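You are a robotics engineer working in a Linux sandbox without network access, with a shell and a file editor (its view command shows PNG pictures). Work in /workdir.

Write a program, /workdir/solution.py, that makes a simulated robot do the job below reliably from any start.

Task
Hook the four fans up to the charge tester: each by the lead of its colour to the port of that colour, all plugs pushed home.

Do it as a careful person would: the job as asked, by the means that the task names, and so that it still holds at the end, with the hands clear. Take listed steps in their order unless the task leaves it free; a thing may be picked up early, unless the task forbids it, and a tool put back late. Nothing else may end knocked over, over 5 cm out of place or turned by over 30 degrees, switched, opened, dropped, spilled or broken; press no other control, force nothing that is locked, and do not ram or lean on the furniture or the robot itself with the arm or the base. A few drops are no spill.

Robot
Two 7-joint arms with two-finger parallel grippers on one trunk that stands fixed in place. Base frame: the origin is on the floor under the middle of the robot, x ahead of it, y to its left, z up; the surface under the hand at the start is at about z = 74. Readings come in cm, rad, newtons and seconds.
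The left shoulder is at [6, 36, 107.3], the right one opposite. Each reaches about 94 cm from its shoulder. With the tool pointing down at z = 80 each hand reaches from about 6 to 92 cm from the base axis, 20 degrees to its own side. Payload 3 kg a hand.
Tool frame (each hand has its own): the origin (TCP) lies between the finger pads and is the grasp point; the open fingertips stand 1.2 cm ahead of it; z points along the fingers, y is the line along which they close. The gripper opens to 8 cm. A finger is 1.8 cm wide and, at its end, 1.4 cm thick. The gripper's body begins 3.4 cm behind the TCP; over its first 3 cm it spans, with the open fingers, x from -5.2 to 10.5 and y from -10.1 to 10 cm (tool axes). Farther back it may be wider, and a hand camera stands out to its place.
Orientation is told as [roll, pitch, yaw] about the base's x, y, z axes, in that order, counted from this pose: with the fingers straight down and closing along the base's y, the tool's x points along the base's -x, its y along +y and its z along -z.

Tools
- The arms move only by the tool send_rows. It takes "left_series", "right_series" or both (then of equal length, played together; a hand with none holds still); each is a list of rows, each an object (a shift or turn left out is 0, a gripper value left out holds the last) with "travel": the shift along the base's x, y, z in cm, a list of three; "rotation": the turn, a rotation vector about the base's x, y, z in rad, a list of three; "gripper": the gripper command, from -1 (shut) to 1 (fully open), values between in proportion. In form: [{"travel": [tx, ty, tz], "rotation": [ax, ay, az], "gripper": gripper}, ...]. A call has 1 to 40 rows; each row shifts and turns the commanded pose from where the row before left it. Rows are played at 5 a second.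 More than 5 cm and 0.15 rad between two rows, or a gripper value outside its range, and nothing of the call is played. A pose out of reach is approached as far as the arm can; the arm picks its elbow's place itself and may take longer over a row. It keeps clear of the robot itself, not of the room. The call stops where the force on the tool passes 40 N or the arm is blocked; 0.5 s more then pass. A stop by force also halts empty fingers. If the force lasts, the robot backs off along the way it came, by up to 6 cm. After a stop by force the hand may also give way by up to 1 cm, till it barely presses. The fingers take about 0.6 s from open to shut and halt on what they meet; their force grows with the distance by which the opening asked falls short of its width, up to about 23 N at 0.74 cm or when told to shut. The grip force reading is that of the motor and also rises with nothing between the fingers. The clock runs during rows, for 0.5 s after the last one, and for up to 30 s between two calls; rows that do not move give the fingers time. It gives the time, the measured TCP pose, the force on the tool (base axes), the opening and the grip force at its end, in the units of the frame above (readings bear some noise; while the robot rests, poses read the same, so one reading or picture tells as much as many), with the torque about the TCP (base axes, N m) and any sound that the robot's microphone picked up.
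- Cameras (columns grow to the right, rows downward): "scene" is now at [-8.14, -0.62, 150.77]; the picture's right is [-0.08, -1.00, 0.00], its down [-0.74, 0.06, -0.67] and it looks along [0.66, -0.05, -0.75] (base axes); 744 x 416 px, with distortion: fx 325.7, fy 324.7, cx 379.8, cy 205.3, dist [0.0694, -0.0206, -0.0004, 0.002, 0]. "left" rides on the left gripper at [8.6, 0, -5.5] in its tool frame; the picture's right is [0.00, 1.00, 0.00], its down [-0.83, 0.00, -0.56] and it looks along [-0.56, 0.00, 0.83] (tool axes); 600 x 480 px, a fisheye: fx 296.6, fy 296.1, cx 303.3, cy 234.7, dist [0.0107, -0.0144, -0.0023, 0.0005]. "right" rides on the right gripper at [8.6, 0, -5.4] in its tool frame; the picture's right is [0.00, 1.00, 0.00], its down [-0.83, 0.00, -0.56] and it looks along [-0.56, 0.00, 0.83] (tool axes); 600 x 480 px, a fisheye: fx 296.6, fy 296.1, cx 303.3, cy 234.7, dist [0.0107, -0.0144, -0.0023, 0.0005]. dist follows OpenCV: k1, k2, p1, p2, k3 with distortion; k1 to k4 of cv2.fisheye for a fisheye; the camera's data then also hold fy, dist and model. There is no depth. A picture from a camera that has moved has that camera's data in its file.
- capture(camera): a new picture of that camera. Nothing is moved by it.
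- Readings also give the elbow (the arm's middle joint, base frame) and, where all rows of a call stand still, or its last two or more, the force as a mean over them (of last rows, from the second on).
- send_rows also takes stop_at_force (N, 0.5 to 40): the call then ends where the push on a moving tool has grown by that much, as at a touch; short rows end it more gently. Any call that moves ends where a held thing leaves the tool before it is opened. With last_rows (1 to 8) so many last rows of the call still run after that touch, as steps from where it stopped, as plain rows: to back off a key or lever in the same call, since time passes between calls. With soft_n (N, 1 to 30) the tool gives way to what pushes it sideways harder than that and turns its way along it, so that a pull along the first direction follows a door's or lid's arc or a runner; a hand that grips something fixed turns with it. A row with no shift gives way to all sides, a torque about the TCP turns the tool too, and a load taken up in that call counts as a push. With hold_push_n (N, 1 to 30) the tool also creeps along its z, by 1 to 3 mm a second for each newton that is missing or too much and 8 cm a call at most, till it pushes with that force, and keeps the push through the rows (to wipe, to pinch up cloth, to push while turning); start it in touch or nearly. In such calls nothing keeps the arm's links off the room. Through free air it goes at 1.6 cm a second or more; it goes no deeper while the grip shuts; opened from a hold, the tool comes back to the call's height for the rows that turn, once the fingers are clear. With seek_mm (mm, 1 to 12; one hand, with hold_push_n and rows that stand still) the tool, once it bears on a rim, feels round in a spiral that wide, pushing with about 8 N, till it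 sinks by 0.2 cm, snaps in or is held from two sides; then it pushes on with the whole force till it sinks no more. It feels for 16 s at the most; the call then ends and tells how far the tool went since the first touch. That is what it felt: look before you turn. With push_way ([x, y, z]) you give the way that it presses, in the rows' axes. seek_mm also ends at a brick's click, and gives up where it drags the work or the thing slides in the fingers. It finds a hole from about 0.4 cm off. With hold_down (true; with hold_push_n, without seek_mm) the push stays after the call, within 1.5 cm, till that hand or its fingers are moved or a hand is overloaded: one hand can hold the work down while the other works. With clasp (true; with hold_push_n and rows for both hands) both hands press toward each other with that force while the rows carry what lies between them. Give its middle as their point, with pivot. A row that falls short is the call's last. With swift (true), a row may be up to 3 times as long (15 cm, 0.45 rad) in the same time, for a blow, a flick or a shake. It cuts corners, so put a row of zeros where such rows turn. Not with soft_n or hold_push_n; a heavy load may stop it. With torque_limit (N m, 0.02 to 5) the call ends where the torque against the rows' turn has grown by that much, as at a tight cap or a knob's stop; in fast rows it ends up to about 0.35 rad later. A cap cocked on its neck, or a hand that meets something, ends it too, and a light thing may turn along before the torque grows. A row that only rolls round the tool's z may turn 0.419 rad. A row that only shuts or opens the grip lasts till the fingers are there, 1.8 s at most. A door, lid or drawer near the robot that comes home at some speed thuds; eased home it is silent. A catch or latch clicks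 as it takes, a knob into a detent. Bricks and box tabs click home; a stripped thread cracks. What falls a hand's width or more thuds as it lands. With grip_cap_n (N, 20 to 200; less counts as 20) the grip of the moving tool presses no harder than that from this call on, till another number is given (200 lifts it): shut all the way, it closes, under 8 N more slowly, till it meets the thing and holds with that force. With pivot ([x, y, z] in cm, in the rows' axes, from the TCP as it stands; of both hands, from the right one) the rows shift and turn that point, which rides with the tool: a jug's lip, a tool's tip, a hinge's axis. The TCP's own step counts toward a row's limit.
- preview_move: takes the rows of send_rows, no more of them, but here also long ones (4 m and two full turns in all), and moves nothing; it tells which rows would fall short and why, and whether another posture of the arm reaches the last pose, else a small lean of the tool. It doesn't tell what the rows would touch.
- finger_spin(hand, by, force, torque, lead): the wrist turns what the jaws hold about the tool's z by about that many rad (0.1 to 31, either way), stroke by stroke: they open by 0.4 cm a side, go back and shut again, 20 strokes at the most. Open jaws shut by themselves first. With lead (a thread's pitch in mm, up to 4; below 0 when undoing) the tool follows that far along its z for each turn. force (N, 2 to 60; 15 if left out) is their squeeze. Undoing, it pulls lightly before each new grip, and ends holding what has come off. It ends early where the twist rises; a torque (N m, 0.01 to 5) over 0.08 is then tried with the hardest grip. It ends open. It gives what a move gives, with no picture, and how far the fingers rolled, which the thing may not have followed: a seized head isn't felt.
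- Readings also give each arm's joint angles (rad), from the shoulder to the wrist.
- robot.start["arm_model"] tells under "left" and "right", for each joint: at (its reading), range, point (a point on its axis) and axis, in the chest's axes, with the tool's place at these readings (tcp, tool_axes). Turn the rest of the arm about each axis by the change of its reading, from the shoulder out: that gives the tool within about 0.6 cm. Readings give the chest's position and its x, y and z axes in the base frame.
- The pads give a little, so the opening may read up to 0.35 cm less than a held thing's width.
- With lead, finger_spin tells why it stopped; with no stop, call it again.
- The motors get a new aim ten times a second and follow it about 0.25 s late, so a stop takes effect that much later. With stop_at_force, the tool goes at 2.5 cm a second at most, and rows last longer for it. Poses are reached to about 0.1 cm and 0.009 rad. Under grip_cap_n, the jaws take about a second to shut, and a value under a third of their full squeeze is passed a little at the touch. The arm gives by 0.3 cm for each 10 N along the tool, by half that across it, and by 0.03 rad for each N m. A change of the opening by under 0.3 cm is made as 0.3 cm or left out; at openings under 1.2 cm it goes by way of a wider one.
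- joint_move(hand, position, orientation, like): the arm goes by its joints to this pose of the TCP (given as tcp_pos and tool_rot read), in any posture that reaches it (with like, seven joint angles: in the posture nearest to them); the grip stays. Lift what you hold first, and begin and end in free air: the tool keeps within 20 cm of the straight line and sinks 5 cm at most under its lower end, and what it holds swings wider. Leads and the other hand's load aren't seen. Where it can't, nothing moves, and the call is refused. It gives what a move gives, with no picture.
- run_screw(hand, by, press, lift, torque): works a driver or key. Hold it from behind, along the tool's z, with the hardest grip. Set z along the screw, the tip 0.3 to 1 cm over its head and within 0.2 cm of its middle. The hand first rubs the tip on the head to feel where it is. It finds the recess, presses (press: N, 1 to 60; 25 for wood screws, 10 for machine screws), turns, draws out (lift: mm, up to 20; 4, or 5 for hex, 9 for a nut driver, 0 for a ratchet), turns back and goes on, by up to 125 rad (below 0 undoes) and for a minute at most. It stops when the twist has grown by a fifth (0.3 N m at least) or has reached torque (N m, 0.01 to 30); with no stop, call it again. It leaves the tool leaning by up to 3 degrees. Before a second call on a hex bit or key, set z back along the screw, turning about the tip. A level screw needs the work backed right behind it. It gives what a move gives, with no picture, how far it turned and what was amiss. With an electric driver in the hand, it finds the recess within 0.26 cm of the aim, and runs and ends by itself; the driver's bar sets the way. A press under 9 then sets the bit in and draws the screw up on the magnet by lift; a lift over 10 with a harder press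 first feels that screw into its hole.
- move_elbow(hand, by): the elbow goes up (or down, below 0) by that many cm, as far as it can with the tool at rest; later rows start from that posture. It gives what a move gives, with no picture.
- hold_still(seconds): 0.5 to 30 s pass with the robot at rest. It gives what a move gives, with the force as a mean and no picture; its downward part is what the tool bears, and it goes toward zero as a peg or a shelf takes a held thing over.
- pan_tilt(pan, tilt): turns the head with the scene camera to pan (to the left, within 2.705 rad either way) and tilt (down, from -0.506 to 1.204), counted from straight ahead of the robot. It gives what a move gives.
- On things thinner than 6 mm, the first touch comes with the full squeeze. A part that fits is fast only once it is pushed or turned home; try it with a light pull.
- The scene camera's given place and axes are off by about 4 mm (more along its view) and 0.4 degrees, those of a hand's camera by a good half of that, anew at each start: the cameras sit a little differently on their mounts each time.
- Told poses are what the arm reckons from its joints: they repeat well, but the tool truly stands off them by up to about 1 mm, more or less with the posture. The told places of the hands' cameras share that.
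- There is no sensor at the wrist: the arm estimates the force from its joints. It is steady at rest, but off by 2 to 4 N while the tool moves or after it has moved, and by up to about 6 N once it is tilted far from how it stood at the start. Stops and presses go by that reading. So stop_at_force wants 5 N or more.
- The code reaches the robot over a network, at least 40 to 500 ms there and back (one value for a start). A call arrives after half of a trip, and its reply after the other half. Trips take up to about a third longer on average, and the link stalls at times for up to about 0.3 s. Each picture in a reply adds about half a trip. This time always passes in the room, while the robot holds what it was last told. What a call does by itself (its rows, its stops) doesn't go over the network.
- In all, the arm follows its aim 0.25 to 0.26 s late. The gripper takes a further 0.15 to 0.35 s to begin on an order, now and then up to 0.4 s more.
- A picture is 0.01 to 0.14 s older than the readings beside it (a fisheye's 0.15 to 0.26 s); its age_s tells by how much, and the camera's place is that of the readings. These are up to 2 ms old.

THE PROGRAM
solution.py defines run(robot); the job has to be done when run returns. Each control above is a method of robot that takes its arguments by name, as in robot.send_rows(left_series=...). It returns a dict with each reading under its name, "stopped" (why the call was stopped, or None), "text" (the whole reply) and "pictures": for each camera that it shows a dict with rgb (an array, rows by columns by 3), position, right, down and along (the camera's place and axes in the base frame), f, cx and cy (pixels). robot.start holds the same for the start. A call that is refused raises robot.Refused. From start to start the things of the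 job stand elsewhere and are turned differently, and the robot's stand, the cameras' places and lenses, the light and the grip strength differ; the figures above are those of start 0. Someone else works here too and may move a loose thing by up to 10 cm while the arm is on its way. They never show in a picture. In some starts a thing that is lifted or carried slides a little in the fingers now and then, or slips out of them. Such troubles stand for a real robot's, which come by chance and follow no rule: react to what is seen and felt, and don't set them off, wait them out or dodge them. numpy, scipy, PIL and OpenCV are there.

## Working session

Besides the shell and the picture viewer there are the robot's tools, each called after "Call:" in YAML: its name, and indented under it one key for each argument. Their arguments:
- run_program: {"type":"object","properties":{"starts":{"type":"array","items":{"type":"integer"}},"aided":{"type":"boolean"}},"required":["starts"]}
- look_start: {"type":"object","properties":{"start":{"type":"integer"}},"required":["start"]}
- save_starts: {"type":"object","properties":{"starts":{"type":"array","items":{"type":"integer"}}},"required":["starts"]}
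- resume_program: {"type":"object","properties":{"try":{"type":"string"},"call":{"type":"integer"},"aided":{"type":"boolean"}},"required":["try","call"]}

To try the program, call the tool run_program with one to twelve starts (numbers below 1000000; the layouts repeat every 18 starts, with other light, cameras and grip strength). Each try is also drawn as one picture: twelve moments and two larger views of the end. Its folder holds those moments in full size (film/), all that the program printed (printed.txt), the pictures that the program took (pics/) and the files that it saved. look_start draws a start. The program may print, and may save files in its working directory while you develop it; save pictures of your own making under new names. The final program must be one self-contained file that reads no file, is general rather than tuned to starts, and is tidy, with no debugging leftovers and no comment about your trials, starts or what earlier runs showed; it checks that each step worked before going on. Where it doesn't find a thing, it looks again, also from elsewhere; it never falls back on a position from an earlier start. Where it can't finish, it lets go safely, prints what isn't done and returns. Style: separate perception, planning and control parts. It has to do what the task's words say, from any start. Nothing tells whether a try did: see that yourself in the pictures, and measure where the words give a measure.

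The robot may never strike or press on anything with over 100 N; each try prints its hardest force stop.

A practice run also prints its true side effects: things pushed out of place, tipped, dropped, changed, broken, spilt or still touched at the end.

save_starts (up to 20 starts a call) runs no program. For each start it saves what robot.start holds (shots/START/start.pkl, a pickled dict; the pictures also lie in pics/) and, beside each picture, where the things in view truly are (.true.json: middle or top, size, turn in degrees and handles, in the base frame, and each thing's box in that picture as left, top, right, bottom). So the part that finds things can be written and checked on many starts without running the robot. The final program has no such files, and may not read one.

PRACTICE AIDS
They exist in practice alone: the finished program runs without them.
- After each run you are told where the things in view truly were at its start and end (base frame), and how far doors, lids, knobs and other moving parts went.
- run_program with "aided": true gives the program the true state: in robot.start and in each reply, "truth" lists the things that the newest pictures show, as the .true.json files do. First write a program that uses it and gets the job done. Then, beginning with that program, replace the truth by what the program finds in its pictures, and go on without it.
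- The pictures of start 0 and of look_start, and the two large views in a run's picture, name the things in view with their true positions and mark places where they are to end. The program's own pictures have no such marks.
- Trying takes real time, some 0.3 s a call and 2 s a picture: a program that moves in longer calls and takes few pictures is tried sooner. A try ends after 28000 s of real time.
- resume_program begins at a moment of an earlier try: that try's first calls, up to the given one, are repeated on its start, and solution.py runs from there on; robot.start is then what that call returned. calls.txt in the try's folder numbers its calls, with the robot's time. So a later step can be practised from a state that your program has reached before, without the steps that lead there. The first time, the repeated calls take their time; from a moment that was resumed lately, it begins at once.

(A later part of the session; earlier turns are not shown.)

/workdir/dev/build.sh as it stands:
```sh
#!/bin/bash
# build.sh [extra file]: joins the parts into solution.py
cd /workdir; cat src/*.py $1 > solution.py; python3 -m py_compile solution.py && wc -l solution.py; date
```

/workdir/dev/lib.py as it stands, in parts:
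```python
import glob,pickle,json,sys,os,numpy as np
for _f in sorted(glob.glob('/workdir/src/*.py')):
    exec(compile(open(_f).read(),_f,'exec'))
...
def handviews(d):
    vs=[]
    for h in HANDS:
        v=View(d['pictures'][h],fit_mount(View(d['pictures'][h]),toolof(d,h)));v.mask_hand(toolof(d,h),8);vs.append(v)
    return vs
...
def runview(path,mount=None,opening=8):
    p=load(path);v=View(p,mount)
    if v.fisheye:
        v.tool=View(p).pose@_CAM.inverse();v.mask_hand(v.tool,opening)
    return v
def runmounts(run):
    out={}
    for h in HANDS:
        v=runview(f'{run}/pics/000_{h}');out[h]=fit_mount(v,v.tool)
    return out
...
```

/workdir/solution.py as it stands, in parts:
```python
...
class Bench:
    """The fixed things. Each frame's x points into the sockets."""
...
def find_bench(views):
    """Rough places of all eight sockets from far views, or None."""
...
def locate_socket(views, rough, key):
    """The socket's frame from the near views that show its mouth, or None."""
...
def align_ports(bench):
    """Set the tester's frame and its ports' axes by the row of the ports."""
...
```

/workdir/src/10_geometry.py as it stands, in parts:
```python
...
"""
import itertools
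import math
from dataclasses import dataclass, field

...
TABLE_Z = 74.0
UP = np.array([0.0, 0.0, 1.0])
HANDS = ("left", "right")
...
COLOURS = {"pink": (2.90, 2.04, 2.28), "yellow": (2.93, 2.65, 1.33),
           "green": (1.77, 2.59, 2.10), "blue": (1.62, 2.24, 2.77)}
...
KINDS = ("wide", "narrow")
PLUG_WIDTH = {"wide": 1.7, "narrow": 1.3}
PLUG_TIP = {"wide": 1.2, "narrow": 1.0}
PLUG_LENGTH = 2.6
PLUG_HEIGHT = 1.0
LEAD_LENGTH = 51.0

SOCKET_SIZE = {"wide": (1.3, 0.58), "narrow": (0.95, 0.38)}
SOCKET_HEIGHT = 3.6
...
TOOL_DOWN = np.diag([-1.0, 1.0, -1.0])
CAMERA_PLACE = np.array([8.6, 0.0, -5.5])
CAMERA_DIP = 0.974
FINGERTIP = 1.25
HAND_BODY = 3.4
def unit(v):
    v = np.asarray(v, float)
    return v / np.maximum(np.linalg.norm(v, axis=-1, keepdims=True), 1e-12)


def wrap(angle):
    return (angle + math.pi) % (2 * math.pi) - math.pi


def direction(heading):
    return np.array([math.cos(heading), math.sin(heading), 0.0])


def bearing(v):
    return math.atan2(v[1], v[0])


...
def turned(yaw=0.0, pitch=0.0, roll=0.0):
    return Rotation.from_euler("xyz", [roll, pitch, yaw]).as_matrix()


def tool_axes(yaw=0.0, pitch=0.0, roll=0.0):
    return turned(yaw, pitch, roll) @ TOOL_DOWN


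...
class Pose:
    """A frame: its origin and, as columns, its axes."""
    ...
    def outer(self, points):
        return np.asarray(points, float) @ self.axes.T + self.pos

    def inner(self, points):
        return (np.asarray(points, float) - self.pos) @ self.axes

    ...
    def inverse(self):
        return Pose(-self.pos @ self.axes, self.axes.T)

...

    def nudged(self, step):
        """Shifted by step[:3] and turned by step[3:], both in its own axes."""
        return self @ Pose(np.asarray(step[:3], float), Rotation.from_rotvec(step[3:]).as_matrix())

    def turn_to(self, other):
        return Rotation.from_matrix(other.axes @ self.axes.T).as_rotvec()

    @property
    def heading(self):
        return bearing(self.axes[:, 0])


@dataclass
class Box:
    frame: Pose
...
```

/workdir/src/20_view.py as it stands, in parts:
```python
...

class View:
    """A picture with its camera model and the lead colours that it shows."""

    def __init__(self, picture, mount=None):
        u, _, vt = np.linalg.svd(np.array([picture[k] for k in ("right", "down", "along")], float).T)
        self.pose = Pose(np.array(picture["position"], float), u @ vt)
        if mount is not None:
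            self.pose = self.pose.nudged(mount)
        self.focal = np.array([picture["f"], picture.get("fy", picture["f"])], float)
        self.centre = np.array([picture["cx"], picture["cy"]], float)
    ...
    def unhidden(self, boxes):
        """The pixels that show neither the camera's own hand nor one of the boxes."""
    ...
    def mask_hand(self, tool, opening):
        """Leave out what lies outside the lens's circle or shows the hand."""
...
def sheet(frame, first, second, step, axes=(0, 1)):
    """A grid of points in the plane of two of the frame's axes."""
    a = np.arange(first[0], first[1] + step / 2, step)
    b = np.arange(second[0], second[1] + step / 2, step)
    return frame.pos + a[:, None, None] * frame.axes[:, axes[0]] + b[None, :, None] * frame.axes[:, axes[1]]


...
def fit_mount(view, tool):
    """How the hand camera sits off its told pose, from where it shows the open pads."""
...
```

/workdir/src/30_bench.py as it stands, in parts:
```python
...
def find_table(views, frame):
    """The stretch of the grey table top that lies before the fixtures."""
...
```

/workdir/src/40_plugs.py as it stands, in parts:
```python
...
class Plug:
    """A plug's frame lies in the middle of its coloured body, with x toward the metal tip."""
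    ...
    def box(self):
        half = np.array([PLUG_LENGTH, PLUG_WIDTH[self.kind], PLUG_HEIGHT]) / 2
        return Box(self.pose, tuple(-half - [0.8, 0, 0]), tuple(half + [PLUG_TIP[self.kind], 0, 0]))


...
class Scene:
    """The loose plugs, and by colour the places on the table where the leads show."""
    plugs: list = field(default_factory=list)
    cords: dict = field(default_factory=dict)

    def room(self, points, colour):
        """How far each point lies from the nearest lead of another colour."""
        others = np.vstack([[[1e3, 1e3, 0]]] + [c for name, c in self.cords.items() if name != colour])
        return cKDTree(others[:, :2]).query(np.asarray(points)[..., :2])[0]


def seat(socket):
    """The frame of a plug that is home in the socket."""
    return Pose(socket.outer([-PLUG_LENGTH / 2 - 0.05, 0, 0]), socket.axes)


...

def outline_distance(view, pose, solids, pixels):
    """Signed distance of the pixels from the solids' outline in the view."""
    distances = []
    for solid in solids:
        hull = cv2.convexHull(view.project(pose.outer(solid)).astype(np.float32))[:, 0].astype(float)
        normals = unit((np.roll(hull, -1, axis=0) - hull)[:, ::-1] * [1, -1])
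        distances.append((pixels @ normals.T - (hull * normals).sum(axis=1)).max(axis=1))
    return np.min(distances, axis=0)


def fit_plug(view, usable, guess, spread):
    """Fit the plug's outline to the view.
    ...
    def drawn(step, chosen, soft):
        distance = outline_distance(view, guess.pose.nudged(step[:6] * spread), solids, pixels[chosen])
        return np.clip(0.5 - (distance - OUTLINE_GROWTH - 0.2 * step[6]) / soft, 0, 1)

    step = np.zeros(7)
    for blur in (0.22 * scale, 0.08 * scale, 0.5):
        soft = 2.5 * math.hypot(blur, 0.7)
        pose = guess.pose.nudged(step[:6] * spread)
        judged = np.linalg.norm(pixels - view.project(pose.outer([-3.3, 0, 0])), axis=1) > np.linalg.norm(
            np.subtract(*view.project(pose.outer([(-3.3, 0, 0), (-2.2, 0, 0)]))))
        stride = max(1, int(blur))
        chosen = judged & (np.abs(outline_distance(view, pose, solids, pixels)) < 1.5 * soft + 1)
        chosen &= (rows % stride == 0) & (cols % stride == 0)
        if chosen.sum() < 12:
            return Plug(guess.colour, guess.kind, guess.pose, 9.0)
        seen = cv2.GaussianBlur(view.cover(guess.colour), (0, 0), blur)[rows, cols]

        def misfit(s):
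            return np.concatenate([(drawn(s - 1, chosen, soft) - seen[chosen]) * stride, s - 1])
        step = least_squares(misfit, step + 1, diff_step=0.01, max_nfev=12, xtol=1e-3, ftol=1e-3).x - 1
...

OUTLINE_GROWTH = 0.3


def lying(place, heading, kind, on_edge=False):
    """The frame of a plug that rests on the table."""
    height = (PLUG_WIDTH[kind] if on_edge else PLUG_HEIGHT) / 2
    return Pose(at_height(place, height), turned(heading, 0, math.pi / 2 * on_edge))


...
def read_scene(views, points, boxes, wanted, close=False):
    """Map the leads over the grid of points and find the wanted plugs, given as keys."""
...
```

```bash
cd /workdir && python3 - <<'E'
import re
def sub(path, a, b):
    s=open(path).read(); assert a in s,(path,a); open(path,'w').write(s.replace(a,b,1))
sub('src/10_geometry.py','PLUG_TIP = {"wide": 1.2, "narrow": 1.0}','PLUG_TIP = {"wide": 1.0, "narrow": 0.8}')
sub('src/10_geometry.py','LEAD_LENGTH = 51.0\n','PLUG_BOOT = 1.0\nLEAD_LENGTH = 51.0\n')
sub('src/40_plugs.py','OUTLINE_GROWTH = 0.3\n\n\n','')
sub('src/40_plugs.py','distance - OUTLINE_GROWTH - 0.2','distance - COLOUR_BLEED - 0.2')
sub('src/20_view.py','\nclass View:','\nCOLOUR_BLEED = 0.3   # pixels by which a coloured thing looks larger than it is\n\n\nclass View:')
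sub('src/40_plugs.py','tuple(-half - [0.8, 0, 0])','tuple(-half - [PLUG_BOOT, 0, 0])')
sub('src/40_plugs.py','''    @property
    def on_edge''','''    @property
    def mate(self):
        """The key of the plug at the lead's other end."""
        return self.colour, KINDS[1 - KINDS.index(self.kind)]

    @property
    def on_edge''')
sub('src/40_plugs.py','''        stride = max(1, int(blur))
''','''        if pose.inner(view.pose.pos)[0] > PLUG_LENGTH:
            judged &= outline_distance(view, pose, [metal_tip(guess.kind)], pixels) > 1
        stride = max(1, int(blur))
''')
sub('src/40_plugs.py','''def outline_distance(''','''def metal_tip(kind):
    w, h = np.array(SOCKET_SIZE[kind]) / 2
    return np.array(list(itertools.product((PLUG_LENGTH / 2, PLUG_LENGTH / 2 + PLUG_TIP[kind]), (-w, w), (-h, h))))


def outline_distance(''')
s=open('src/40_plugs.py').read()
s+='''

def read_hold(view, tool, plug, hold):
    """The held plug's frame in the tool's, given where it should be; None if it isn't there."""
    guess = Plug(plug.colour, plug.kind, tool @ hold)
    fit = fit_plug(view, np.ones_like(view.clear), guess, (0.3, 0.03, 0.15, 0.01, 0.08, 0.01))
    print("      hold misfit", round(fit.misfit, 3), guess.pose.inner(fit.pose.pos).round(2), (guess.pose.turn_to(fit.pose) @ guess.pose.axes).round(3))  # DEV
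    return squared(tool.inverse() @ fit.pose) if fit.misfit < 0.25 else None


def squared(hold):
    """A plug's frame in the tool's, as the pads set it: midway between them and flat to them."""
    x = unit(hold.axes[:, 0] * [1, 0, 1])
    y = np.array([0.0, np.sign(hold.axes[1, 1]), 0.0])
    return Pose(hold.pos * [1, 0, 1], np.array([x, y, np.cross(x, y)]).T)


def seat_gap(views, bench, key):
    """How far the plug stands out of its seat, seen from above; inf if it isn't in the socket."""
    home = seat(bench.sockets[key])
    view = min(views, key=lambda v: np.linalg.norm(v.pose.pos - home.pos))
    fit = fit_plug(view, view.unhidden(bench.fixtures()), Plug(*key, home), (0.5, 0.15, 0.02, 0.01, 0.02, 0.03))
    x, y, _ = home.inner(fit.pose.pos)
    print("      seat", key, round(fit.misfit, 3), round(-x, 2), round(y, 2))  # DEV
    return -x if fit.misfit < 0.4 and abs(y) < 0.6 and x > -1.2 else math.inf
'''
open('src/40_plugs.py','w').write(s)
E
cat > src/50_plan.py <<'E'


# =============================================================================
# Planning
# =============================================================================

SIDE = {"left": 1, "right": -1}
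OTHER = {"left": "right", "right": "left"}
CARRY_HEIGHT = 9.0
HANG_HEIGHT = 52.0      # a lead held by a plug at this height hangs just clear of the table,
HANG_BEHIND = 7.3       # and this far behind that plug
# Heights of the held plug and its distances from the other one while the lead is laid down.
LAYING = ((48.0, 9.0), (44.0, 16.0), (36.0, 26.0), (25.0, 36.0))


@dataclass
class Stance:
    """A pose of a hand; its yaw is not wrapped, so it also tells how the wrist is wound."""
    pos: np.ndarray
    yaw: float = 0.0
    pitch: float = 0.0
    roll: float = 0.0

    @property
    def tool(self):
        return Pose(np.asarray(self.pos, float), tool_axes(self.yaw, self.pitch, self.roll))

    def shifted(self, by):
        return Stance(self.pos + np.asarray(by, float), self.yaw, self.pitch, self.roll)

    def at_height(self, height):
        return Stance(at_height(self.pos, height), self.yaw, self.pitch, self.roll)

    def numbers(self):
        return np.array([*self.pos, self.yaw, self.pitch, self.roll])


def shoulder(hand):
    return np.array([6.0, 36.0 * SIDE[hand], 107.3])


def parked(hand):
    return Stance(np.array([42.0, 50.0 * SIDE[hand], TABLE_Z + 38.0]))


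def looking_at(target, distance, yaw, dip):
    """The stance in which the hand's camera looks down at the target by the angle dip."""
    sight = direction(yaw) * math.cos(dip) - UP * math.sin(dip)
    pitch = dip - CAMERA_DIP
    return Stance(target - distance * sight - tool_axes(yaw, pitch) @ CAMERA_PLACE, yaw, pitch)


def holding(hold, pose, near_yaw):
    """The stance that puts a held plug at the pose, with the wrist wound nearest to that yaw."""
    tool = pose @ hold.inverse()
    roll, pitch, yaw = Rotation.from_matrix(tool.axes @ TOOL_DOWN).as_euler("xyz")
    return Stance(tool.pos, near_yaw + wrap(yaw - near_yaw), pitch, roll)


def facing(hold, socket, back=0.0, up=0.0):
    """The stance that holds a plug in line with the socket, that far from its seat."""
    return holding(hold, seat(socket).nudged([-back, 0, up, 0, 0, 0]), socket.heading)


def strain(hand, *stances):
    """0 for stances that the arm takes with ease, 1 at its limits and inf beyond them."""
    worst = 0.0
    for stance in stances:
        z = stance.tool.axes[:, 2]
        flange = stance.pos - 20.7 * z - shoulder(hand)
        stretch = np.linalg.norm(flange - 8.8 * unit(flange - (flange @ z) * z))
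        wound = SIDE[hand] * (stance.yaw - bearing(flange))
        worst = max(worst, (stretch - 66) / 5, (27 - stretch) / 5, (wound - 1.9) / 0.4, (-3.3 - wound) / 0.4)
    return worst if worst <= 1 else math.inf


@functools.lru_cache(maxsize=None)
def hand_points(opening):
    """Points on the lower faces of the fingers, their links, the hand's body and its camera."""
    def face(xs, ys, z):
        spans = [np.linspace(a, b, math.ceil(abs(b - a) / 0.9) + 1) for a, b in (xs, ys)]
        return [(x, side * y, z) for x, y in itertools.product(*spans) for side in (1, -1)]
    inside = opening / 2
    return np.array(face((-0.9, 0.9), (inside, inside + 1.4), FINGERTIP) + face((-1.0, 1.0), (inside, inside + 3.0), -0.8)
                    + face((-5.2, 3.2), (0, 10.1), -HAND_BODY) + face((3.2, 10.5), (0, 4.5), -HAND_BODY))


def clearance(stance, opening, boxes):
    points = stance.tool.outer(hand_points(opening))
    return min([box.distance(points).min() for box in boxes if box.distance(stance.pos) < 17], default=5.0)


@dataclass
class Grasp:
    """A way to take a plug. Only the style "ahead" holds it ready to be plugged in."""
    hand: str
    plug: Plug
    style: str
    stance: Stance
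    opening: float
    cost: float

    @property
    def hold(self):
        return self.stance.tool.inverse() @ self.plug.pose

    @property
    def ready(self):
        return self.style == "ahead" and not self.plug.on_edge


# The style, the hand's yaw from the plug's heading, and the cost.
GRASP_STYLES = (("ahead", 0.0, 0.0), ("reversed", math.pi, 1.0),
                ("lengthwise", math.pi / 2, 2.0), ("lengthwise", -math.pi / 2, 2.0))


def grasps(plug, scene, bench, styles=GRASP_STYLES):
    """The ways to take the plug that keep the hand off the other things, best first."""
    fixtures = bench.fixtures()
    plugs = [other.box() for other in scene.plugs + scene.seated if other.key != plug.key]
    buried = scene.room(plug.pose.outer([(x, 0, 0) for x in (-1.5, -0.75, 0, 0.75)]), plug.colour).min() < 0.4
    found = []
    for (style, turn, cost), pitch in itertools.product(styles, (0.0, -0.25, 0.25)):
        lengthwise = style == "lengthwise"
        opening = 6.4 if lengthwise else plug.width + 1.3
        yaw = wrap(plug.pose.heading + turn)
        tip = plug.pose.outer([0.0 if lengthwise else -0.35, 0, 0])
        swept = sheet(Pose(tip, turned(yaw)), (-0.9, 0.9), (-opening / 2 - 1.4, opening / 2 + 1.4), 0.3)
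        crowded = scene.room(swept, plug.colour).min() < 0.25
        height = (0.45 if crowded or lengthwise else 0.08) + 0.5 * abs(pitch) * (not lengthwise)
        stance = Stance(at_height(tip, height) - FINGERTIP * tool_axes(yaw, pitch)[:, 2], yaw, pitch)
        if clearance(stance, opening, fixtures) < 0.4 or clearance(stance, opening, plugs) < 0.1:
            continue
        cost += 2.0 * abs(pitch) + 2.5 * crowded + 5.0 * buried
        for hand, turns in itertools.product(HANDS, (-1, 0, 1)):
            wound = Stance(stance.pos, yaw + 2 * math.pi * turns, pitch)
            effort = strain(hand, wound, wound.at_height(CARRY_HEIGHT))
            if effort <= 1:
                across = max(0.0, -SIDE[hand] * stance.pos[1]) / 40
                found.append(Grasp(hand, plug, style, wound, opening, cost + 2 * effort + across))
    return sorted(found, key=lambda grasp: grasp.cost)


def plugging_strain(grasp, bench):
    return strain(grasp.hand, facing(grasp.hold, bench.sockets[grasp.plug.key])) if grasp.ready else math.inf


def spot_cost(plug, scene, bench):
    """How hard it would be to take the plug from where it is thought to lie and plug it in."""
    if bench.table.distance(plug.pose.pos) > -6 or min(box.distance(plug.pose.pos) for box in bench.fixtures()) < 12.5:
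        return math.inf
    ways = [grasp.cost + 2 * plugging_strain(grasp, bench) for grasp in grasps(plug, scene, bench, GRASP_STYLES[:1])]
    return min(ways, default=math.inf) + crowding(plug, scene)


def crowding(plug, scene):
    room = scene.room(plug.pose.outer([(x, 0, 0) for x in (-3, 0, 3)]), plug.colour)
    return 0.8 * np.maximum(6.0 - room, 0).mean()


@dataclass
class Move:
    """What to do next: take a plug, carry it by way of some stances, and plug it in or set it down."""
    grasp: Grasp
    cost: float
    draw: list = field(default_factory=list)    # pulls the lead out from among the others, till it hangs
    lay: list = field(default_factory=list)     # turns the hanging lead round and lays it down
    rest: Stance = None                         # where to set the plug down, if it is not plugged in


def lay_spots(plug, scene, bench):
    """Where to lay the lead's other plug so that the lead will lie in a plain bow; best first."""
    here, there = (bench.frame.inner(bench.sockets[key].pos)[1] for key in (plug.key, plug.mate))
    side = math.copysign(1, there - here)
    spots = []
    for depth, slack in itertools.product(np.arange(14, 27, 2.0), (0, 3, 6)):
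        place = bench.frame.outer([-depth, here + side * (LEAD_LENGTH - 0.5 * depth - slack), 0])
        mate = Plug(*plug.mate, lying(place, bench.frame.heading + side * math.pi / 2, plug.mate[1]))
        spots.append((spot_cost(mate, scene, bench) + 0.12 * abs(depth - 19) + 0.1 * slack, mate.pose))
    return sorted((spot for spot in spots if spot[0] < math.inf), key=lambda spot: spot[0])


def plan_first(grasp, spots, bench):
    """The move that lifts a loose lead by one plug, lays it the right way round and plugs it in."""
    def at(place, height, heading):
        return holding(grasp.hold, Pose(at_height(place, height), turned(heading)), heading)

    start = grasp.stance.yaw
    for cost, spot in spots:
        foot, heading = spot.outer([2.0, 0, 0]), wrap(spot.heading + math.pi)
        turn = [at(foot + HANG_BEHIND * direction(a), HANG_HEIGHT, a) for a in np.linspace(start, heading, 9)]
        outward = max(0.0, (turn[0].pos - grasp.stance.pos) @ direction(start))
        draw = [at(grasp.plug.pose.pos + 0.8 * outward * direction(start), 16.0, start), turn[0]]
        lay = turn[1:] + [at(foot + way * direction(heading), height, heading) for height, way in LAYING]
        effort = strain(grasp.hand, *draw, *lay)
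        if effort <= 1:
            return Move(grasp, grasp.cost + 2 * plugging_strain(grasp, bench) + 0.5 * cost + effort, draw, lay)
    return None


def plan_shift(grasp, scene, bench):
    """The move that sets the plug down nearby, where it can be taken and plugged in."""
    plug = grasp.plug
    anchor = next((other.pose.outer([-4, 0, 0]) for other in scene.seated if other.key == plug.mate), None)
    spots = []
    for place in sheet(bench.frame, (-28, -14), (-52, 52), 2.0).reshape(-1, 3):
        way = np.linalg.norm(place - plug.pose.pos)
        trail = plug.pose.outer([-30, 0, 0]) if anchor is None else anchor
        span = np.linalg.norm(place - trail)
        if way > 3 and (anchor is None or 22 < span < 43):
            there = Plug(*plug.key, lying(place, bearing(place - trail), plug.kind))
            bowing = max(0.0, np.linalg.norm(plug.pose.pos - trail) - span)
            spots.append((0.06 * way + 0.1 * bowing, there))
    for cost, there in sorted(spots, key=lambda spot: spot[0] + crowding(spot[1], scene)):
        pose = lying(there.pose.pos, there.pose.heading, plug.kind, plug.on_edge).shifted(0.2 * UP)
        rest = holding(grasp.hold, pose, grasp.stance.yaw + wrap(pose.heading - plug.pose.heading))
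        if strain(grasp.hand, rest, rest.at_height(CARRY_HEIGHT)) < 0.8 and clearance(rest, grasp.opening, bench.fixtures()) > 0.5:
            later = spot_cost(there, scene, bench)
            if later < math.inf:
                return Move(grasp, grasp.cost + 2.0 + cost + 0.5 * later, rest=rest)
    return None


def plan_pull(grasp, bench):
    """The move that drags a loose lead along by one plug, to bring out the other one."""
    plug, spots = grasp.plug, []
    for turn, way in itertools.product(np.linspace(-1.2, 1.2, 9), (14.0, 10.0, 6.0)):
        pose = Pose(plug.pose.pos + way * direction(plug.pose.heading + turn) + 0.2 * UP, turned(turn / 3) @ plug.pose.axes)
        rest = holding(grasp.hold, pose, grasp.stance.yaw)
        if (bench.table.distance(pose.pos) < -6 and strain(grasp.hand, rest) < 0.8
                and clearance(rest, grasp.opening, bench.fixtures()) > 1.0):
            spots.append((0.1 * abs(bench.frame.inner(pose.pos)[0] + 22) + 0.15 * (14 - way * math.cos(turn)), rest))
    if not spots:
        return None
    cost, rest = min(spots, key=lambda spot: spot[0])
    return Move(grasp, grasp.cost + 7.0 + cost, rest=rest)


def bow(bench, colour):
    """Points along the lead as it will lie once both its plugs are in."""
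    a, b = (bench.sockets[colour, kind].outer([-3.5, 0, 0]) for kind in KINDS)
    half = np.linalg.norm(b - a) / 2
    depth = math.sqrt(max(2 * ((LEAD_LENGTH - 5) / math.pi) ** 2 - half ** 2, 1.0))
    angles = np.linspace(0, math.pi, 40)[:, None]
    return (a + b) / 2 + np.cos(angles) * (a - b) / 2 - np.sin(angles) * depth * bench.frame.axes[:, 0]


def turn_cost(colour, scene, bench):
    """Low for a lead that lies on top and whose bow will keep off the other leads' wide plugs."""
    gaps = [np.linalg.norm((bow(bench, colour) - plug.pose.pos)[:, :2], axis=1).min()
            for plug in scene.plugs if plug.kind == "wide" and plug.colour != colour]
    return sum(1.5 * max(0.0, 7.0 - gap) for gap in gaps)


def plan_moves(plug, scene, bench, failures):
    """The moves that begin with taking this plug; grasps that have failed count against them."""
    tethered = any(other.key == plug.mate for other in scene.seated)
    ways = grasps(plug, scene, bench)
    for grasp in ways:
        grasp.cost += 2.0 * failures[plug.key, grasp.style, grasp.hand]
    ways.sort(key=lambda grasp: grasp.cost)
    if not tethered and plug.kind == "narrow":
        moves = [plan_pull(grasp, bench) for grasp in ways[:4]]
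    else:
        ready = [grasp for grasp in ways if plugging_strain(grasp, bench) <= 1]
        if tethered:
            moves = [Move(grasp, grasp.cost + 2 * plugging_strain(grasp, bench)) for grasp in ready]
        else:
            spots = lay_spots(plug, scene, bench) if ready else []
            moves = [plan_first(grasp, spots, bench) for grasp in ready]
        if not any(move and move.cost < 3.0 for move in moves):
            moves += [plan_shift(grasp, scene, bench) for grasp in ways[:3]]
    return sorted((move for move in moves if move), key=lambda move: move.cost)


def next_move(scene, bench, failures):
    """The best move of all, or None. A lead that is plugged in at one end is finished first."""
    begun = {plug.colour for plug in scene.seated}
    options = []
    for plug in scene.plugs:
        order = -8.0 if plug.colour in begun else turn_cost(plug.colour, scene, bench)
        options += [(move.cost + order, move) for move in plan_moves(plug, scene, bench, failures)[:1]]
    print("   options", [(m.grasp.plug.key, round(float(m.cost), 1), round(float(c), 1)) for c, m in options])  # DEV
    return min(options, key=lambda option: option[0])[1] if options else None
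E
cat > src/70_control.py <<'E'


# =============================================================================
# Control
# =============================================================================

ROWS_A_SECOND = 5
ROWS_A_CALL = 40


class Setback(Exception):
    """A step has not worked."""


class Arms:
    """Moves the hands, works the fingers and takes pictures."""

    def __init__(self, robot):
        self.robot = robot
        self.readings = robot.start
        self.mounts = dict.fromkeys(HANDS)

    def stance(self, hand):
        pos = np.array(self.readings[f"{hand}_tcp_pos"], float)
        roll, pitch, yaw = self.readings[f"{hand}_tool_rot"]
        wound = SIDE[hand] * self.readings[f"{hand}_joint angles"][6] + bearing(pos - shoulder(hand))
        return Stance(pos, wound + wrap(yaw - wound), pitch, roll)

    def opening(self, hand):
        return self.readings[f"{hand}_opening"]

    def heard(self, sound):
        return any(line.startswith("heard") and sound in line for line in self.readings["text"].splitlines())

    def _send(self, series, **options):
        """Play the rows; tells whether they ran to their end."""
        self.readings = self.robot.send_rows(**{f"{hand}_series": rows for hand, rows in series.items()}, **options)
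        dev_sent(self, series)  # DEV
        return not self.readings["stopped"]

    def _rows(self, hand, way, speed, count=None):
        """Rows that run through the stances, easing in and out."""
        knots = np.array([s.numbers() for s in [self.stance(hand), *way]])
        legs = np.diff(knots, axis=0)
        cost = np.maximum(np.linalg.norm(legs[:, :3], axis=1) / (speed / ROWS_A_SECOND), np.abs(legs[:, 3:]).sum(axis=1) / 0.14)
        marks = np.concatenate([[0], np.cumsum(cost + 1e-6)])
        count = count or math.ceil(marks[-1]) + 2
        pace = np.minimum(np.minimum(np.arange(1, count + 1), np.arange(count, 0, -1)), 3)
        times = np.concatenate([[0], np.cumsum(pace)]) * marks[-1] / pace.sum()
        steps = np.array([np.interp(times, marks, column) for column in knots.T]).T
        tools = [Stance(s[:3], *s[3:]).tool for s in steps]
        return [{"travel": (b.pos - a.pos).tolist(), "rotation": a.turn_to(b).tolist()} for a, b in zip(tools, tools[1:])]

    def move(self, hand, *way, speed=20.0, opening=None, touch=None, settle=False):
        """Go through the stances, with touch only till the push has grown by that much.

        Tells whether the hand got to the last one.
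        """
        rows = self._rows(hand, way, speed) + [{}] * (2 if settle else 0)
        if opening is not None:
            rows[0]["gripper"] = opening / 4 - 1
        options = {} if touch is None else {"stop_at_force": touch}
        for first in range(0, len(rows), ROWS_A_CALL):
            if not self._send({hand: rows[first:first + ROWS_A_CALL]}, **options):
                break
        return self.is_at(hand, way[-1])

    def move_both(self, ways, opening=None):
        """Move both hands at once, each through its own stances."""
        count = max(len(self._rows(hand, way, 20.0)) for hand, way in ways.items())
        series = {hand: self._rows(hand, way, 20.0, count) + [{}, {}] for hand, way in ways.items()}
        for rows in series.values():
            if opening is not None:
                rows[0]["gripper"] = opening / 4 - 1
        for first in range(0, count + 2, ROWS_A_CALL):
            if not self._send({hand: rows[first:first + ROWS_A_CALL] for hand, rows in series.items()}):
                break

    def is_at(self, hand, stance, within=0.5):
        now = self.stance(hand).tool
        return np.linalg.norm(now.pos - stance.pos) < within and np.linalg.norm(now.turn_to(stance.tool)) < 0.1 * within

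    def grip(self, hand, opening):
        self._send({hand: [{"gripper": opening / 4 - 1}]})
        return self.opening(hand)

    def push(self, hand, way, force, seek=None):
        """Push that way, with seek feeling round for the hole first; tells whether it snapped."""
        options = {} if seek is None else {"seek_mm": seek}
        self._send({hand: [{}] * 10}, hold_push_n=force, push_way=way.tolist(), **options)
        return self.heard("snap")

    def view(self, hand, picture):
        """The view of a picture just taken. Open fingers in it show how the camera sits."""
        tool, opening = self.stance(hand).tool, self.opening(hand)
        if self.mounts[hand] is None and opening > 7.9:
            self.mounts[hand] = fit_mount(View(picture), tool)
        view = View(picture, self.mounts[hand])
        view.mask_hand(tool, opening)
        return view

    def look(self, hand):
        reply = self.robot.capture(camera=hand)
        dev_looked(self, hand, reply)  # DEV
        return self.view(hand, reply["pictures"][hand])
E
cat > src/80_job.py <<'E'


# =============================================================================
# The job
# =============================================================================

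MOST_MOVES = 40


class Job:
    """Looks, plans one move, carries it out and looks again, till all plugs are home."""

    def __init__(self, arms):
        self.arms = arms
        self.bench = None
        self.home = set()
        self.failures = collections.Counter()

    # ---- looking ----

    def look_with_both(self, stance_of):
        self.arms.move_both({hand: self.way_to(hand, stance_of(SIDE[hand])) for hand in HANDS}, opening=8.0)
        return [self.arms.look(hand) for hand in HANDS]

    def look_from(self, hand, stance, opening=None):
        """Go there with one hand, the other one out of its way, and take a picture."""
        other = OTHER[hand]
        if not self.arms.is_at(other, parked(other), 3.0):
            self.arms.move(other, *self.way_to(other, parked(other)))
        self.arms.move(hand, *self.way_to(hand, stance), opening=opening, settle=True)
        return self.arms.look(hand)

    def way_to(self, hand, goal):
        """Stances that lead the empty hand to the goal, over the things on the table."""
        now, safe = self.arms.stance(hand), 16.0
        if np.linalg.norm((goal.pos - now.pos)[:2]) < 14 and abs(goal.yaw - now.yaw) < 0.5:
            return [goal]
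        return [s.at_height(safe) for s in (now, goal) if s.pos[2] < TABLE_Z + safe] + [goal]

    def find_fixtures(self):
        """Find the tester and the fans from above."""
        views = [self.arms.view(hand, picture) for hand, picture in self.arms.readings["pictures"].items() if hand in HANDS]
        for x, y, distance in ((85, 18, 55), (70, 28, 50), (95, 24, 45)):
            views = views[-2:] + self.look_with_both(lambda side: looking_at(at_height((x, side * y), 0), distance, 0, 0.87))
            self.bench = find_bench(views[-2:]) or find_bench(views)
            if self.bench:
                return
        raise Setback("the tester and the four fans were not found")

    def survey_sockets(self):
        """Measure each socket in near views from the front."""
        bench, views = self.bench, []
        heading = bench.frame.heading
        targets = [s.pos for key, s in bench.sockets.items() if key[1] == "narrow"]
        targets += list(bench.frame.outer([(0, y, SOCKET_HEIGHT) for y in (-8, -2, 2, 8)]))
        missing = set(bench.sockets)
        for distance, dip in ((17, 0.6), (15, 0.55), (19, 0.5)):
            for target in sorted(targets, key=lambda p: -p[1]):
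                views.append(self.look_from(self.nearer_hand(target), looking_at(target, distance, heading, dip)))
            for key in sorted(missing):
                socket = locate_socket(views, bench.sockets[key], key)
                if socket is not None:
                    bench.sockets[key] = socket
                    missing.remove(key)
            if not missing:
                return align_ports(bench)
            targets, views = [bench.sockets[key].outer([0, y, 0]) for key in missing for y in (-6, 0, 6)], []
        raise Setback("not all sockets were found")

    def nearer_hand(self, place):
        return "left" if self.bench.frame.inner(place)[1] > 0 else "right"

    def seated(self):
        return [Plug(*key, seat(self.bench.sockets[key])) for key in sorted(self.home)]

    def read(self, views, points, wanted, close=False):
        seated = self.seated()
        scene = read_scene(views, points, self.bench.fixtures() + [plug.box() for plug in seated], wanted, close)
        scene.seated = seated
        return scene

    def overview(self, variant=0):
        """Look the table over: which plugs are still in, and where the others lie."""
        frame = self.bench.frame
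        x, y, distance = ((-6, 24, 42), (0, 34, 36), (-10, 16, 34))[variant % 3]
        views = self.look_with_both(lambda side: looking_at(frame.outer([x, side * y, 0]), distance, frame.heading, 1.2))
        table = self.bench.table = self.bench.table or find_table(views, frame)
        self.home = {key for key in self.home if seat_gap(views, self.bench, key) < math.inf or self.inspect(key) < math.inf}
        points = sheet(frame.shifted(0.55 * UP), (table.low[0] - 2, 15), (table.low[1] - 2, table.high[1] + 2), 0.15)
        return self.read(views, points, set(self.bench.sockets) - self.home)

    def inspect(self, key):
        """How far the plug stands out of its seat, by a near view from above."""
        socket = self.bench.sockets[key]
        stance = looking_at(socket.outer([12, 0, 0]), 24, socket.heading, 0.72)
        return seat_gap([self.look_from(self.nearer_hand(socket.pos), stance)], self.bench, key)

    def close_in(self, move, scene):
        """Hover over the plug and plan again from a near view, till plan and view agree."""
        for _ in range(4):
            grasp = move.grasp
            view = self.look_from(grasp.hand, grasp.stance.at_height(CARRY_HEIGHT + 1), grasp.opening)
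            points = sheet(Pose(at_height(grasp.plug.pose.pos, 0.4), self.bench.frame.axes), (-13, 13), (-13, 13), 0.1)
            near = self.read([view], points, {grasp.plug.key, grasp.plug.mate} - self.home, close=True)
            plug = next((plug for plug in near.plugs if plug.key == grasp.plug.key), None)
            if plug is None:
                raise Setback("it no longer lies where it was seen")
            dev_plug("close", plug)  # DEV
            scene = scene.updated(near, plug, 7.0)
            moves = plan_moves(plug, scene, self.bench, self.failures)
            if not moves:
                raise Setback("there is no room to take it")

            def alike(other):
                return (other.grasp.hand == grasp.hand and abs(other.grasp.stance.yaw - grasp.stance.yaw) < 0.4
                        and np.linalg.norm(other.grasp.stance.pos - grasp.stance.pos) < 3.0)
            move = min(moves, key=lambda other: other.cost - 1.5 * alike(other))
            if alike(move):
                return move
        raise Setback("it doesn't lie still")

    # ---- handling ----

    def take(self, grasp):
        arms, hand = self.arms, grasp.hand
        above = [grasp.stance.at_height(CARRY_HEIGHT), grasp.stance.shifted(2.0 * UP)]
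        if not arms.move(hand, *above, speed=12.0, opening=grasp.opening):
            raise Setback("the hand didn't get over it")
        arms.move(hand, grasp.stance, speed=2.5, touch=7.0)
        if not arms.is_at(hand, grasp.stance, 0.65):
            raise Setback("the fingers met something beside it")
        width = arms.grip(hand, 0.0)
        least, most = (2.4, 5.0) if grasp.style == "lengthwise" else (grasp.plug.width - 0.22, grasp.plug.width + 0.12)
        if not least < width < most:
            raise Setback(f"the fingers closed to {width:.2f} cm")

    def carry(self, hand, *way, **options):
        width = self.arms.opening(hand)
        self.arms.move(hand, *way, **options)
        dev_trace(self, hand)  # DEV
        if self.arms.opening(hand) < min(0.8, width - 0.15):
            raise Setback("it slipped out of the fingers")
        if not self.arms.is_at(hand, way[-1], 2.0):
            raise Setback("the hand was held up on its way")

    def set_down(self, grasp, rest):
        arms, hand = self.arms, grasp.hand
        self.carry(hand, grasp.stance.at_height(CARRY_HEIGHT - 2), rest.at_height(CARRY_HEIGHT - 2), speed=12.0)
        if grasp.plug.on_edge:
            tilt = {"pitch": 0.7} if grasp.style == "lengthwise" else {"roll": math.copysign(0.6, -math.sin(rest.yaw))}
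            self.carry(hand, replace(rest.at_height(4.5), **tilt), speed=5.0, touch=10.0)
        else:
            self.carry(hand, rest.shifted(1.5 * UP), speed=10.0)
            arms.move(hand, rest, speed=2.5, touch=7.0)

    def plug_in(self, grasp):
        """Bring the held plug before its socket, see how it sits in the fingers and push it home."""
        arms, hand, plug = self.arms, grasp.hand, grasp.plug
        socket, hold = self.bench.sockets[plug.key], grasp.hold
        inward = socket.axes[:, 0]
        self.carry(hand, facing(hold, socket, 8.0, CARRY_HEIGHT - SOCKET_HEIGHT), facing(hold, socket, 4.0, 1.0), speed=15.0, settle=True)
        for seek in (4, 6, 8):
            hold = read_hold(arms.look(hand), arms.stance(hand).tool, plug, hold)
            if hold is None:
                raise Setback("it doesn't show between the fingers")
            dev_plug("held", Plug(*plug.key, arms.stance(hand).tool @ hold))  # DEV
            home = facing(hold, socket)
            if abs(home.pitch) > 0.45 or clearance(home, PLUG_WIDTH[plug.kind], self.bench.fixtures()) < 0.05:
                raise Setback("it has shifted in the fingers")
            self.carry(hand, facing(hold, socket, 2.5), facing(hold, socket, PLUG_TIP[plug.kind] + 0.5), speed=5.0)
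            snapped = arms.push(hand, inward, 26.0, seek)
            if not snapped and (home.pos - arms.stance(hand).pos) @ inward < 0.5:
                snapped = arms.push(hand, inward, 30.0)
            print("   pushed", snapped, ((arms.stance(hand).pos - home.pos) @ socket.axes).round(2))  # DEV
            if snapped and (home.pos - arms.stance(hand).pos) @ inward < 0.5:
                self.home.add(plug.key)
                return
            self.carry(hand, arms.stance(hand).shifted(-2.0 * inward), facing(hold, socket, 4.0, 1.0), speed=4.0, settle=True)
        raise Setback("it didn't snap in")

    def let_go(self, hand, opening):
        self.arms.grip(hand, min(8.0, max(opening, self.arms.opening(hand) + 1.0)))
        now = self.arms.stance(hand)
        if now.pos[2] < TABLE_Z + CARRY_HEIGHT + 3:
            self.arms.move(hand, now.at_height(CARRY_HEIGHT + 3), speed=12.0)

    def put_back(self, grasp):
        """Lower whatever the hand still holds onto the open table."""
        arms, hand, frame = self.arms, grasp.hand, self.bench.frame
        now = arms.stance(hand)
        if arms.opening(hand) < 0.15 or now.pos[2] < TABLE_Z + 2.5:
            return
        x, y, height = frame.inner(now.pos)
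        over = Stance(frame.outer([np.clip(x, -26, -14), np.clip(y, -50, 50), height]), now.yaw, grasp.stance.pitch)
        arms.move(hand, over, over.at_height(2.2), speed=10.0, touch=10.0)

    def carry_out(self, move, scene):
        grasp = move.grasp
        try:
            move = self.close_in(move, scene)
        except Setback as setback:
            return self.note(grasp, setback)
        grasp = move.grasp
        print("MOVE", grasp.plug.key, grasp.hand, grasp.style, grasp.stance.numbers().round(2), "cost", round(move.cost, 1), "lay" if move.lay else "", move.rest and move.rest.numbers().round(2))  # DEV
        try:
            self.take(grasp)
            if move.rest:
                self.set_down(grasp, move.rest)
            else:
                self.carry(grasp.hand, grasp.stance.at_height(CARRY_HEIGHT), speed=12.0)
                if move.draw:
                    self.carry(grasp.hand, *move.draw, speed=15.0, settle=True)
                    self.carry(grasp.hand, *move.lay, speed=15.0)
                self.plug_in(grasp)
        except Setback as setback:
            self.note(grasp, setback)
            self.put_back(grasp)
        self.let_go(grasp.hand, grasp.opening)

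    def note(self, grasp, setback):
        print(f"The {grasp.plug.kind} {grasp.plug.colour} plug needs another go: {setback}.")
        self.failures[grasp.plug.key, grasp.style, grasp.hand] += 1

    def check_all(self):
        """Look at each plug from near; tells whether all of them are home."""
        for key in sorted(self.home, key=lambda key: self.bench.sockets[key].pos[1]):
            if self.inspect(key) == math.inf:
                self.home.remove(key)
        return len(self.home) == len(self.bench.sockets)

    # ---- the whole ----

    def hook_up(self):
        if not dev_resume(self):  # DEV
            self.find_fixtures(); self.survey_sockets()  # DEV
        #FINAL self.find_fixtures()
        #FINAL self.survey_sockets()
        fruitless = 0
        for _ in range(MOST_MOVES):
            dev_state(self)  # DEV
            if len(self.home) == len(self.bench.sockets) and self.check_all():
                return
            scene = self.overview(fruitless)
            dev_scene(self, scene)  # DEV
            move = next_move(scene, self.bench, self.failures)
            fruitless = 0 if move else fruitless + 1
            if move:
                self.carry_out(move, scene)
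            elif fruitless == 3:
                raise Setback("no loose plug can be taken")

    def withdraw(self):
        self.arms.move_both({hand: self.way_to(hand, parked(hand)) for hand in HANDS})

    def report(self):
        loose = [f"{kind} {colour}" for colour in COLOURS for kind in KINDS if (colour, kind) not in self.home]
        print(f"Not done; plugs not home: {', '.join(loose)}." if loose else "All four fans are hooked up.")


def run(robot):
    job = Job(Arms(robot))
    try:
        job.hook_up()
    except (Setback, robot.Refused) as trouble:
        print(f"Stopping: {trouble}.")
    job.withdraw()
    job.report()
E
sed -i 's/^import itertools$/import collections\nimport functools\nimport itertools/; s/^from dataclasses import dataclass, field$/from dataclasses import dataclass, field, replace/' src/10_geometry.py
python3 - <<'E'
def sub(path, a, b):
    s=open(path).read(); assert a in s,(path,a); open(path,'w').write(s.replace(a,b,1))
sub('/workdir/src/40_plugs.py','''    """The loose plugs, and by colour the places on the table where the leads show."""
    plugs: list = field(default_factory=list)
    cords: dict = field(default_factory=dict)

    def room(self, points, colour):
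        """How far each point lies from the nearest lead of another colour."""
        others = np.vstack([[[1e3, 1e3, 0]]] + [c for name, c in self.cords.items() if name != colour])
        return cKDTree(others[:, :2]).query(np.asarray(points)[..., :2])[0]
''','''    """The loose plugs, the seated ones, and by colour the places on the table where leads show."""
    plugs: list = field(default_factory=list)
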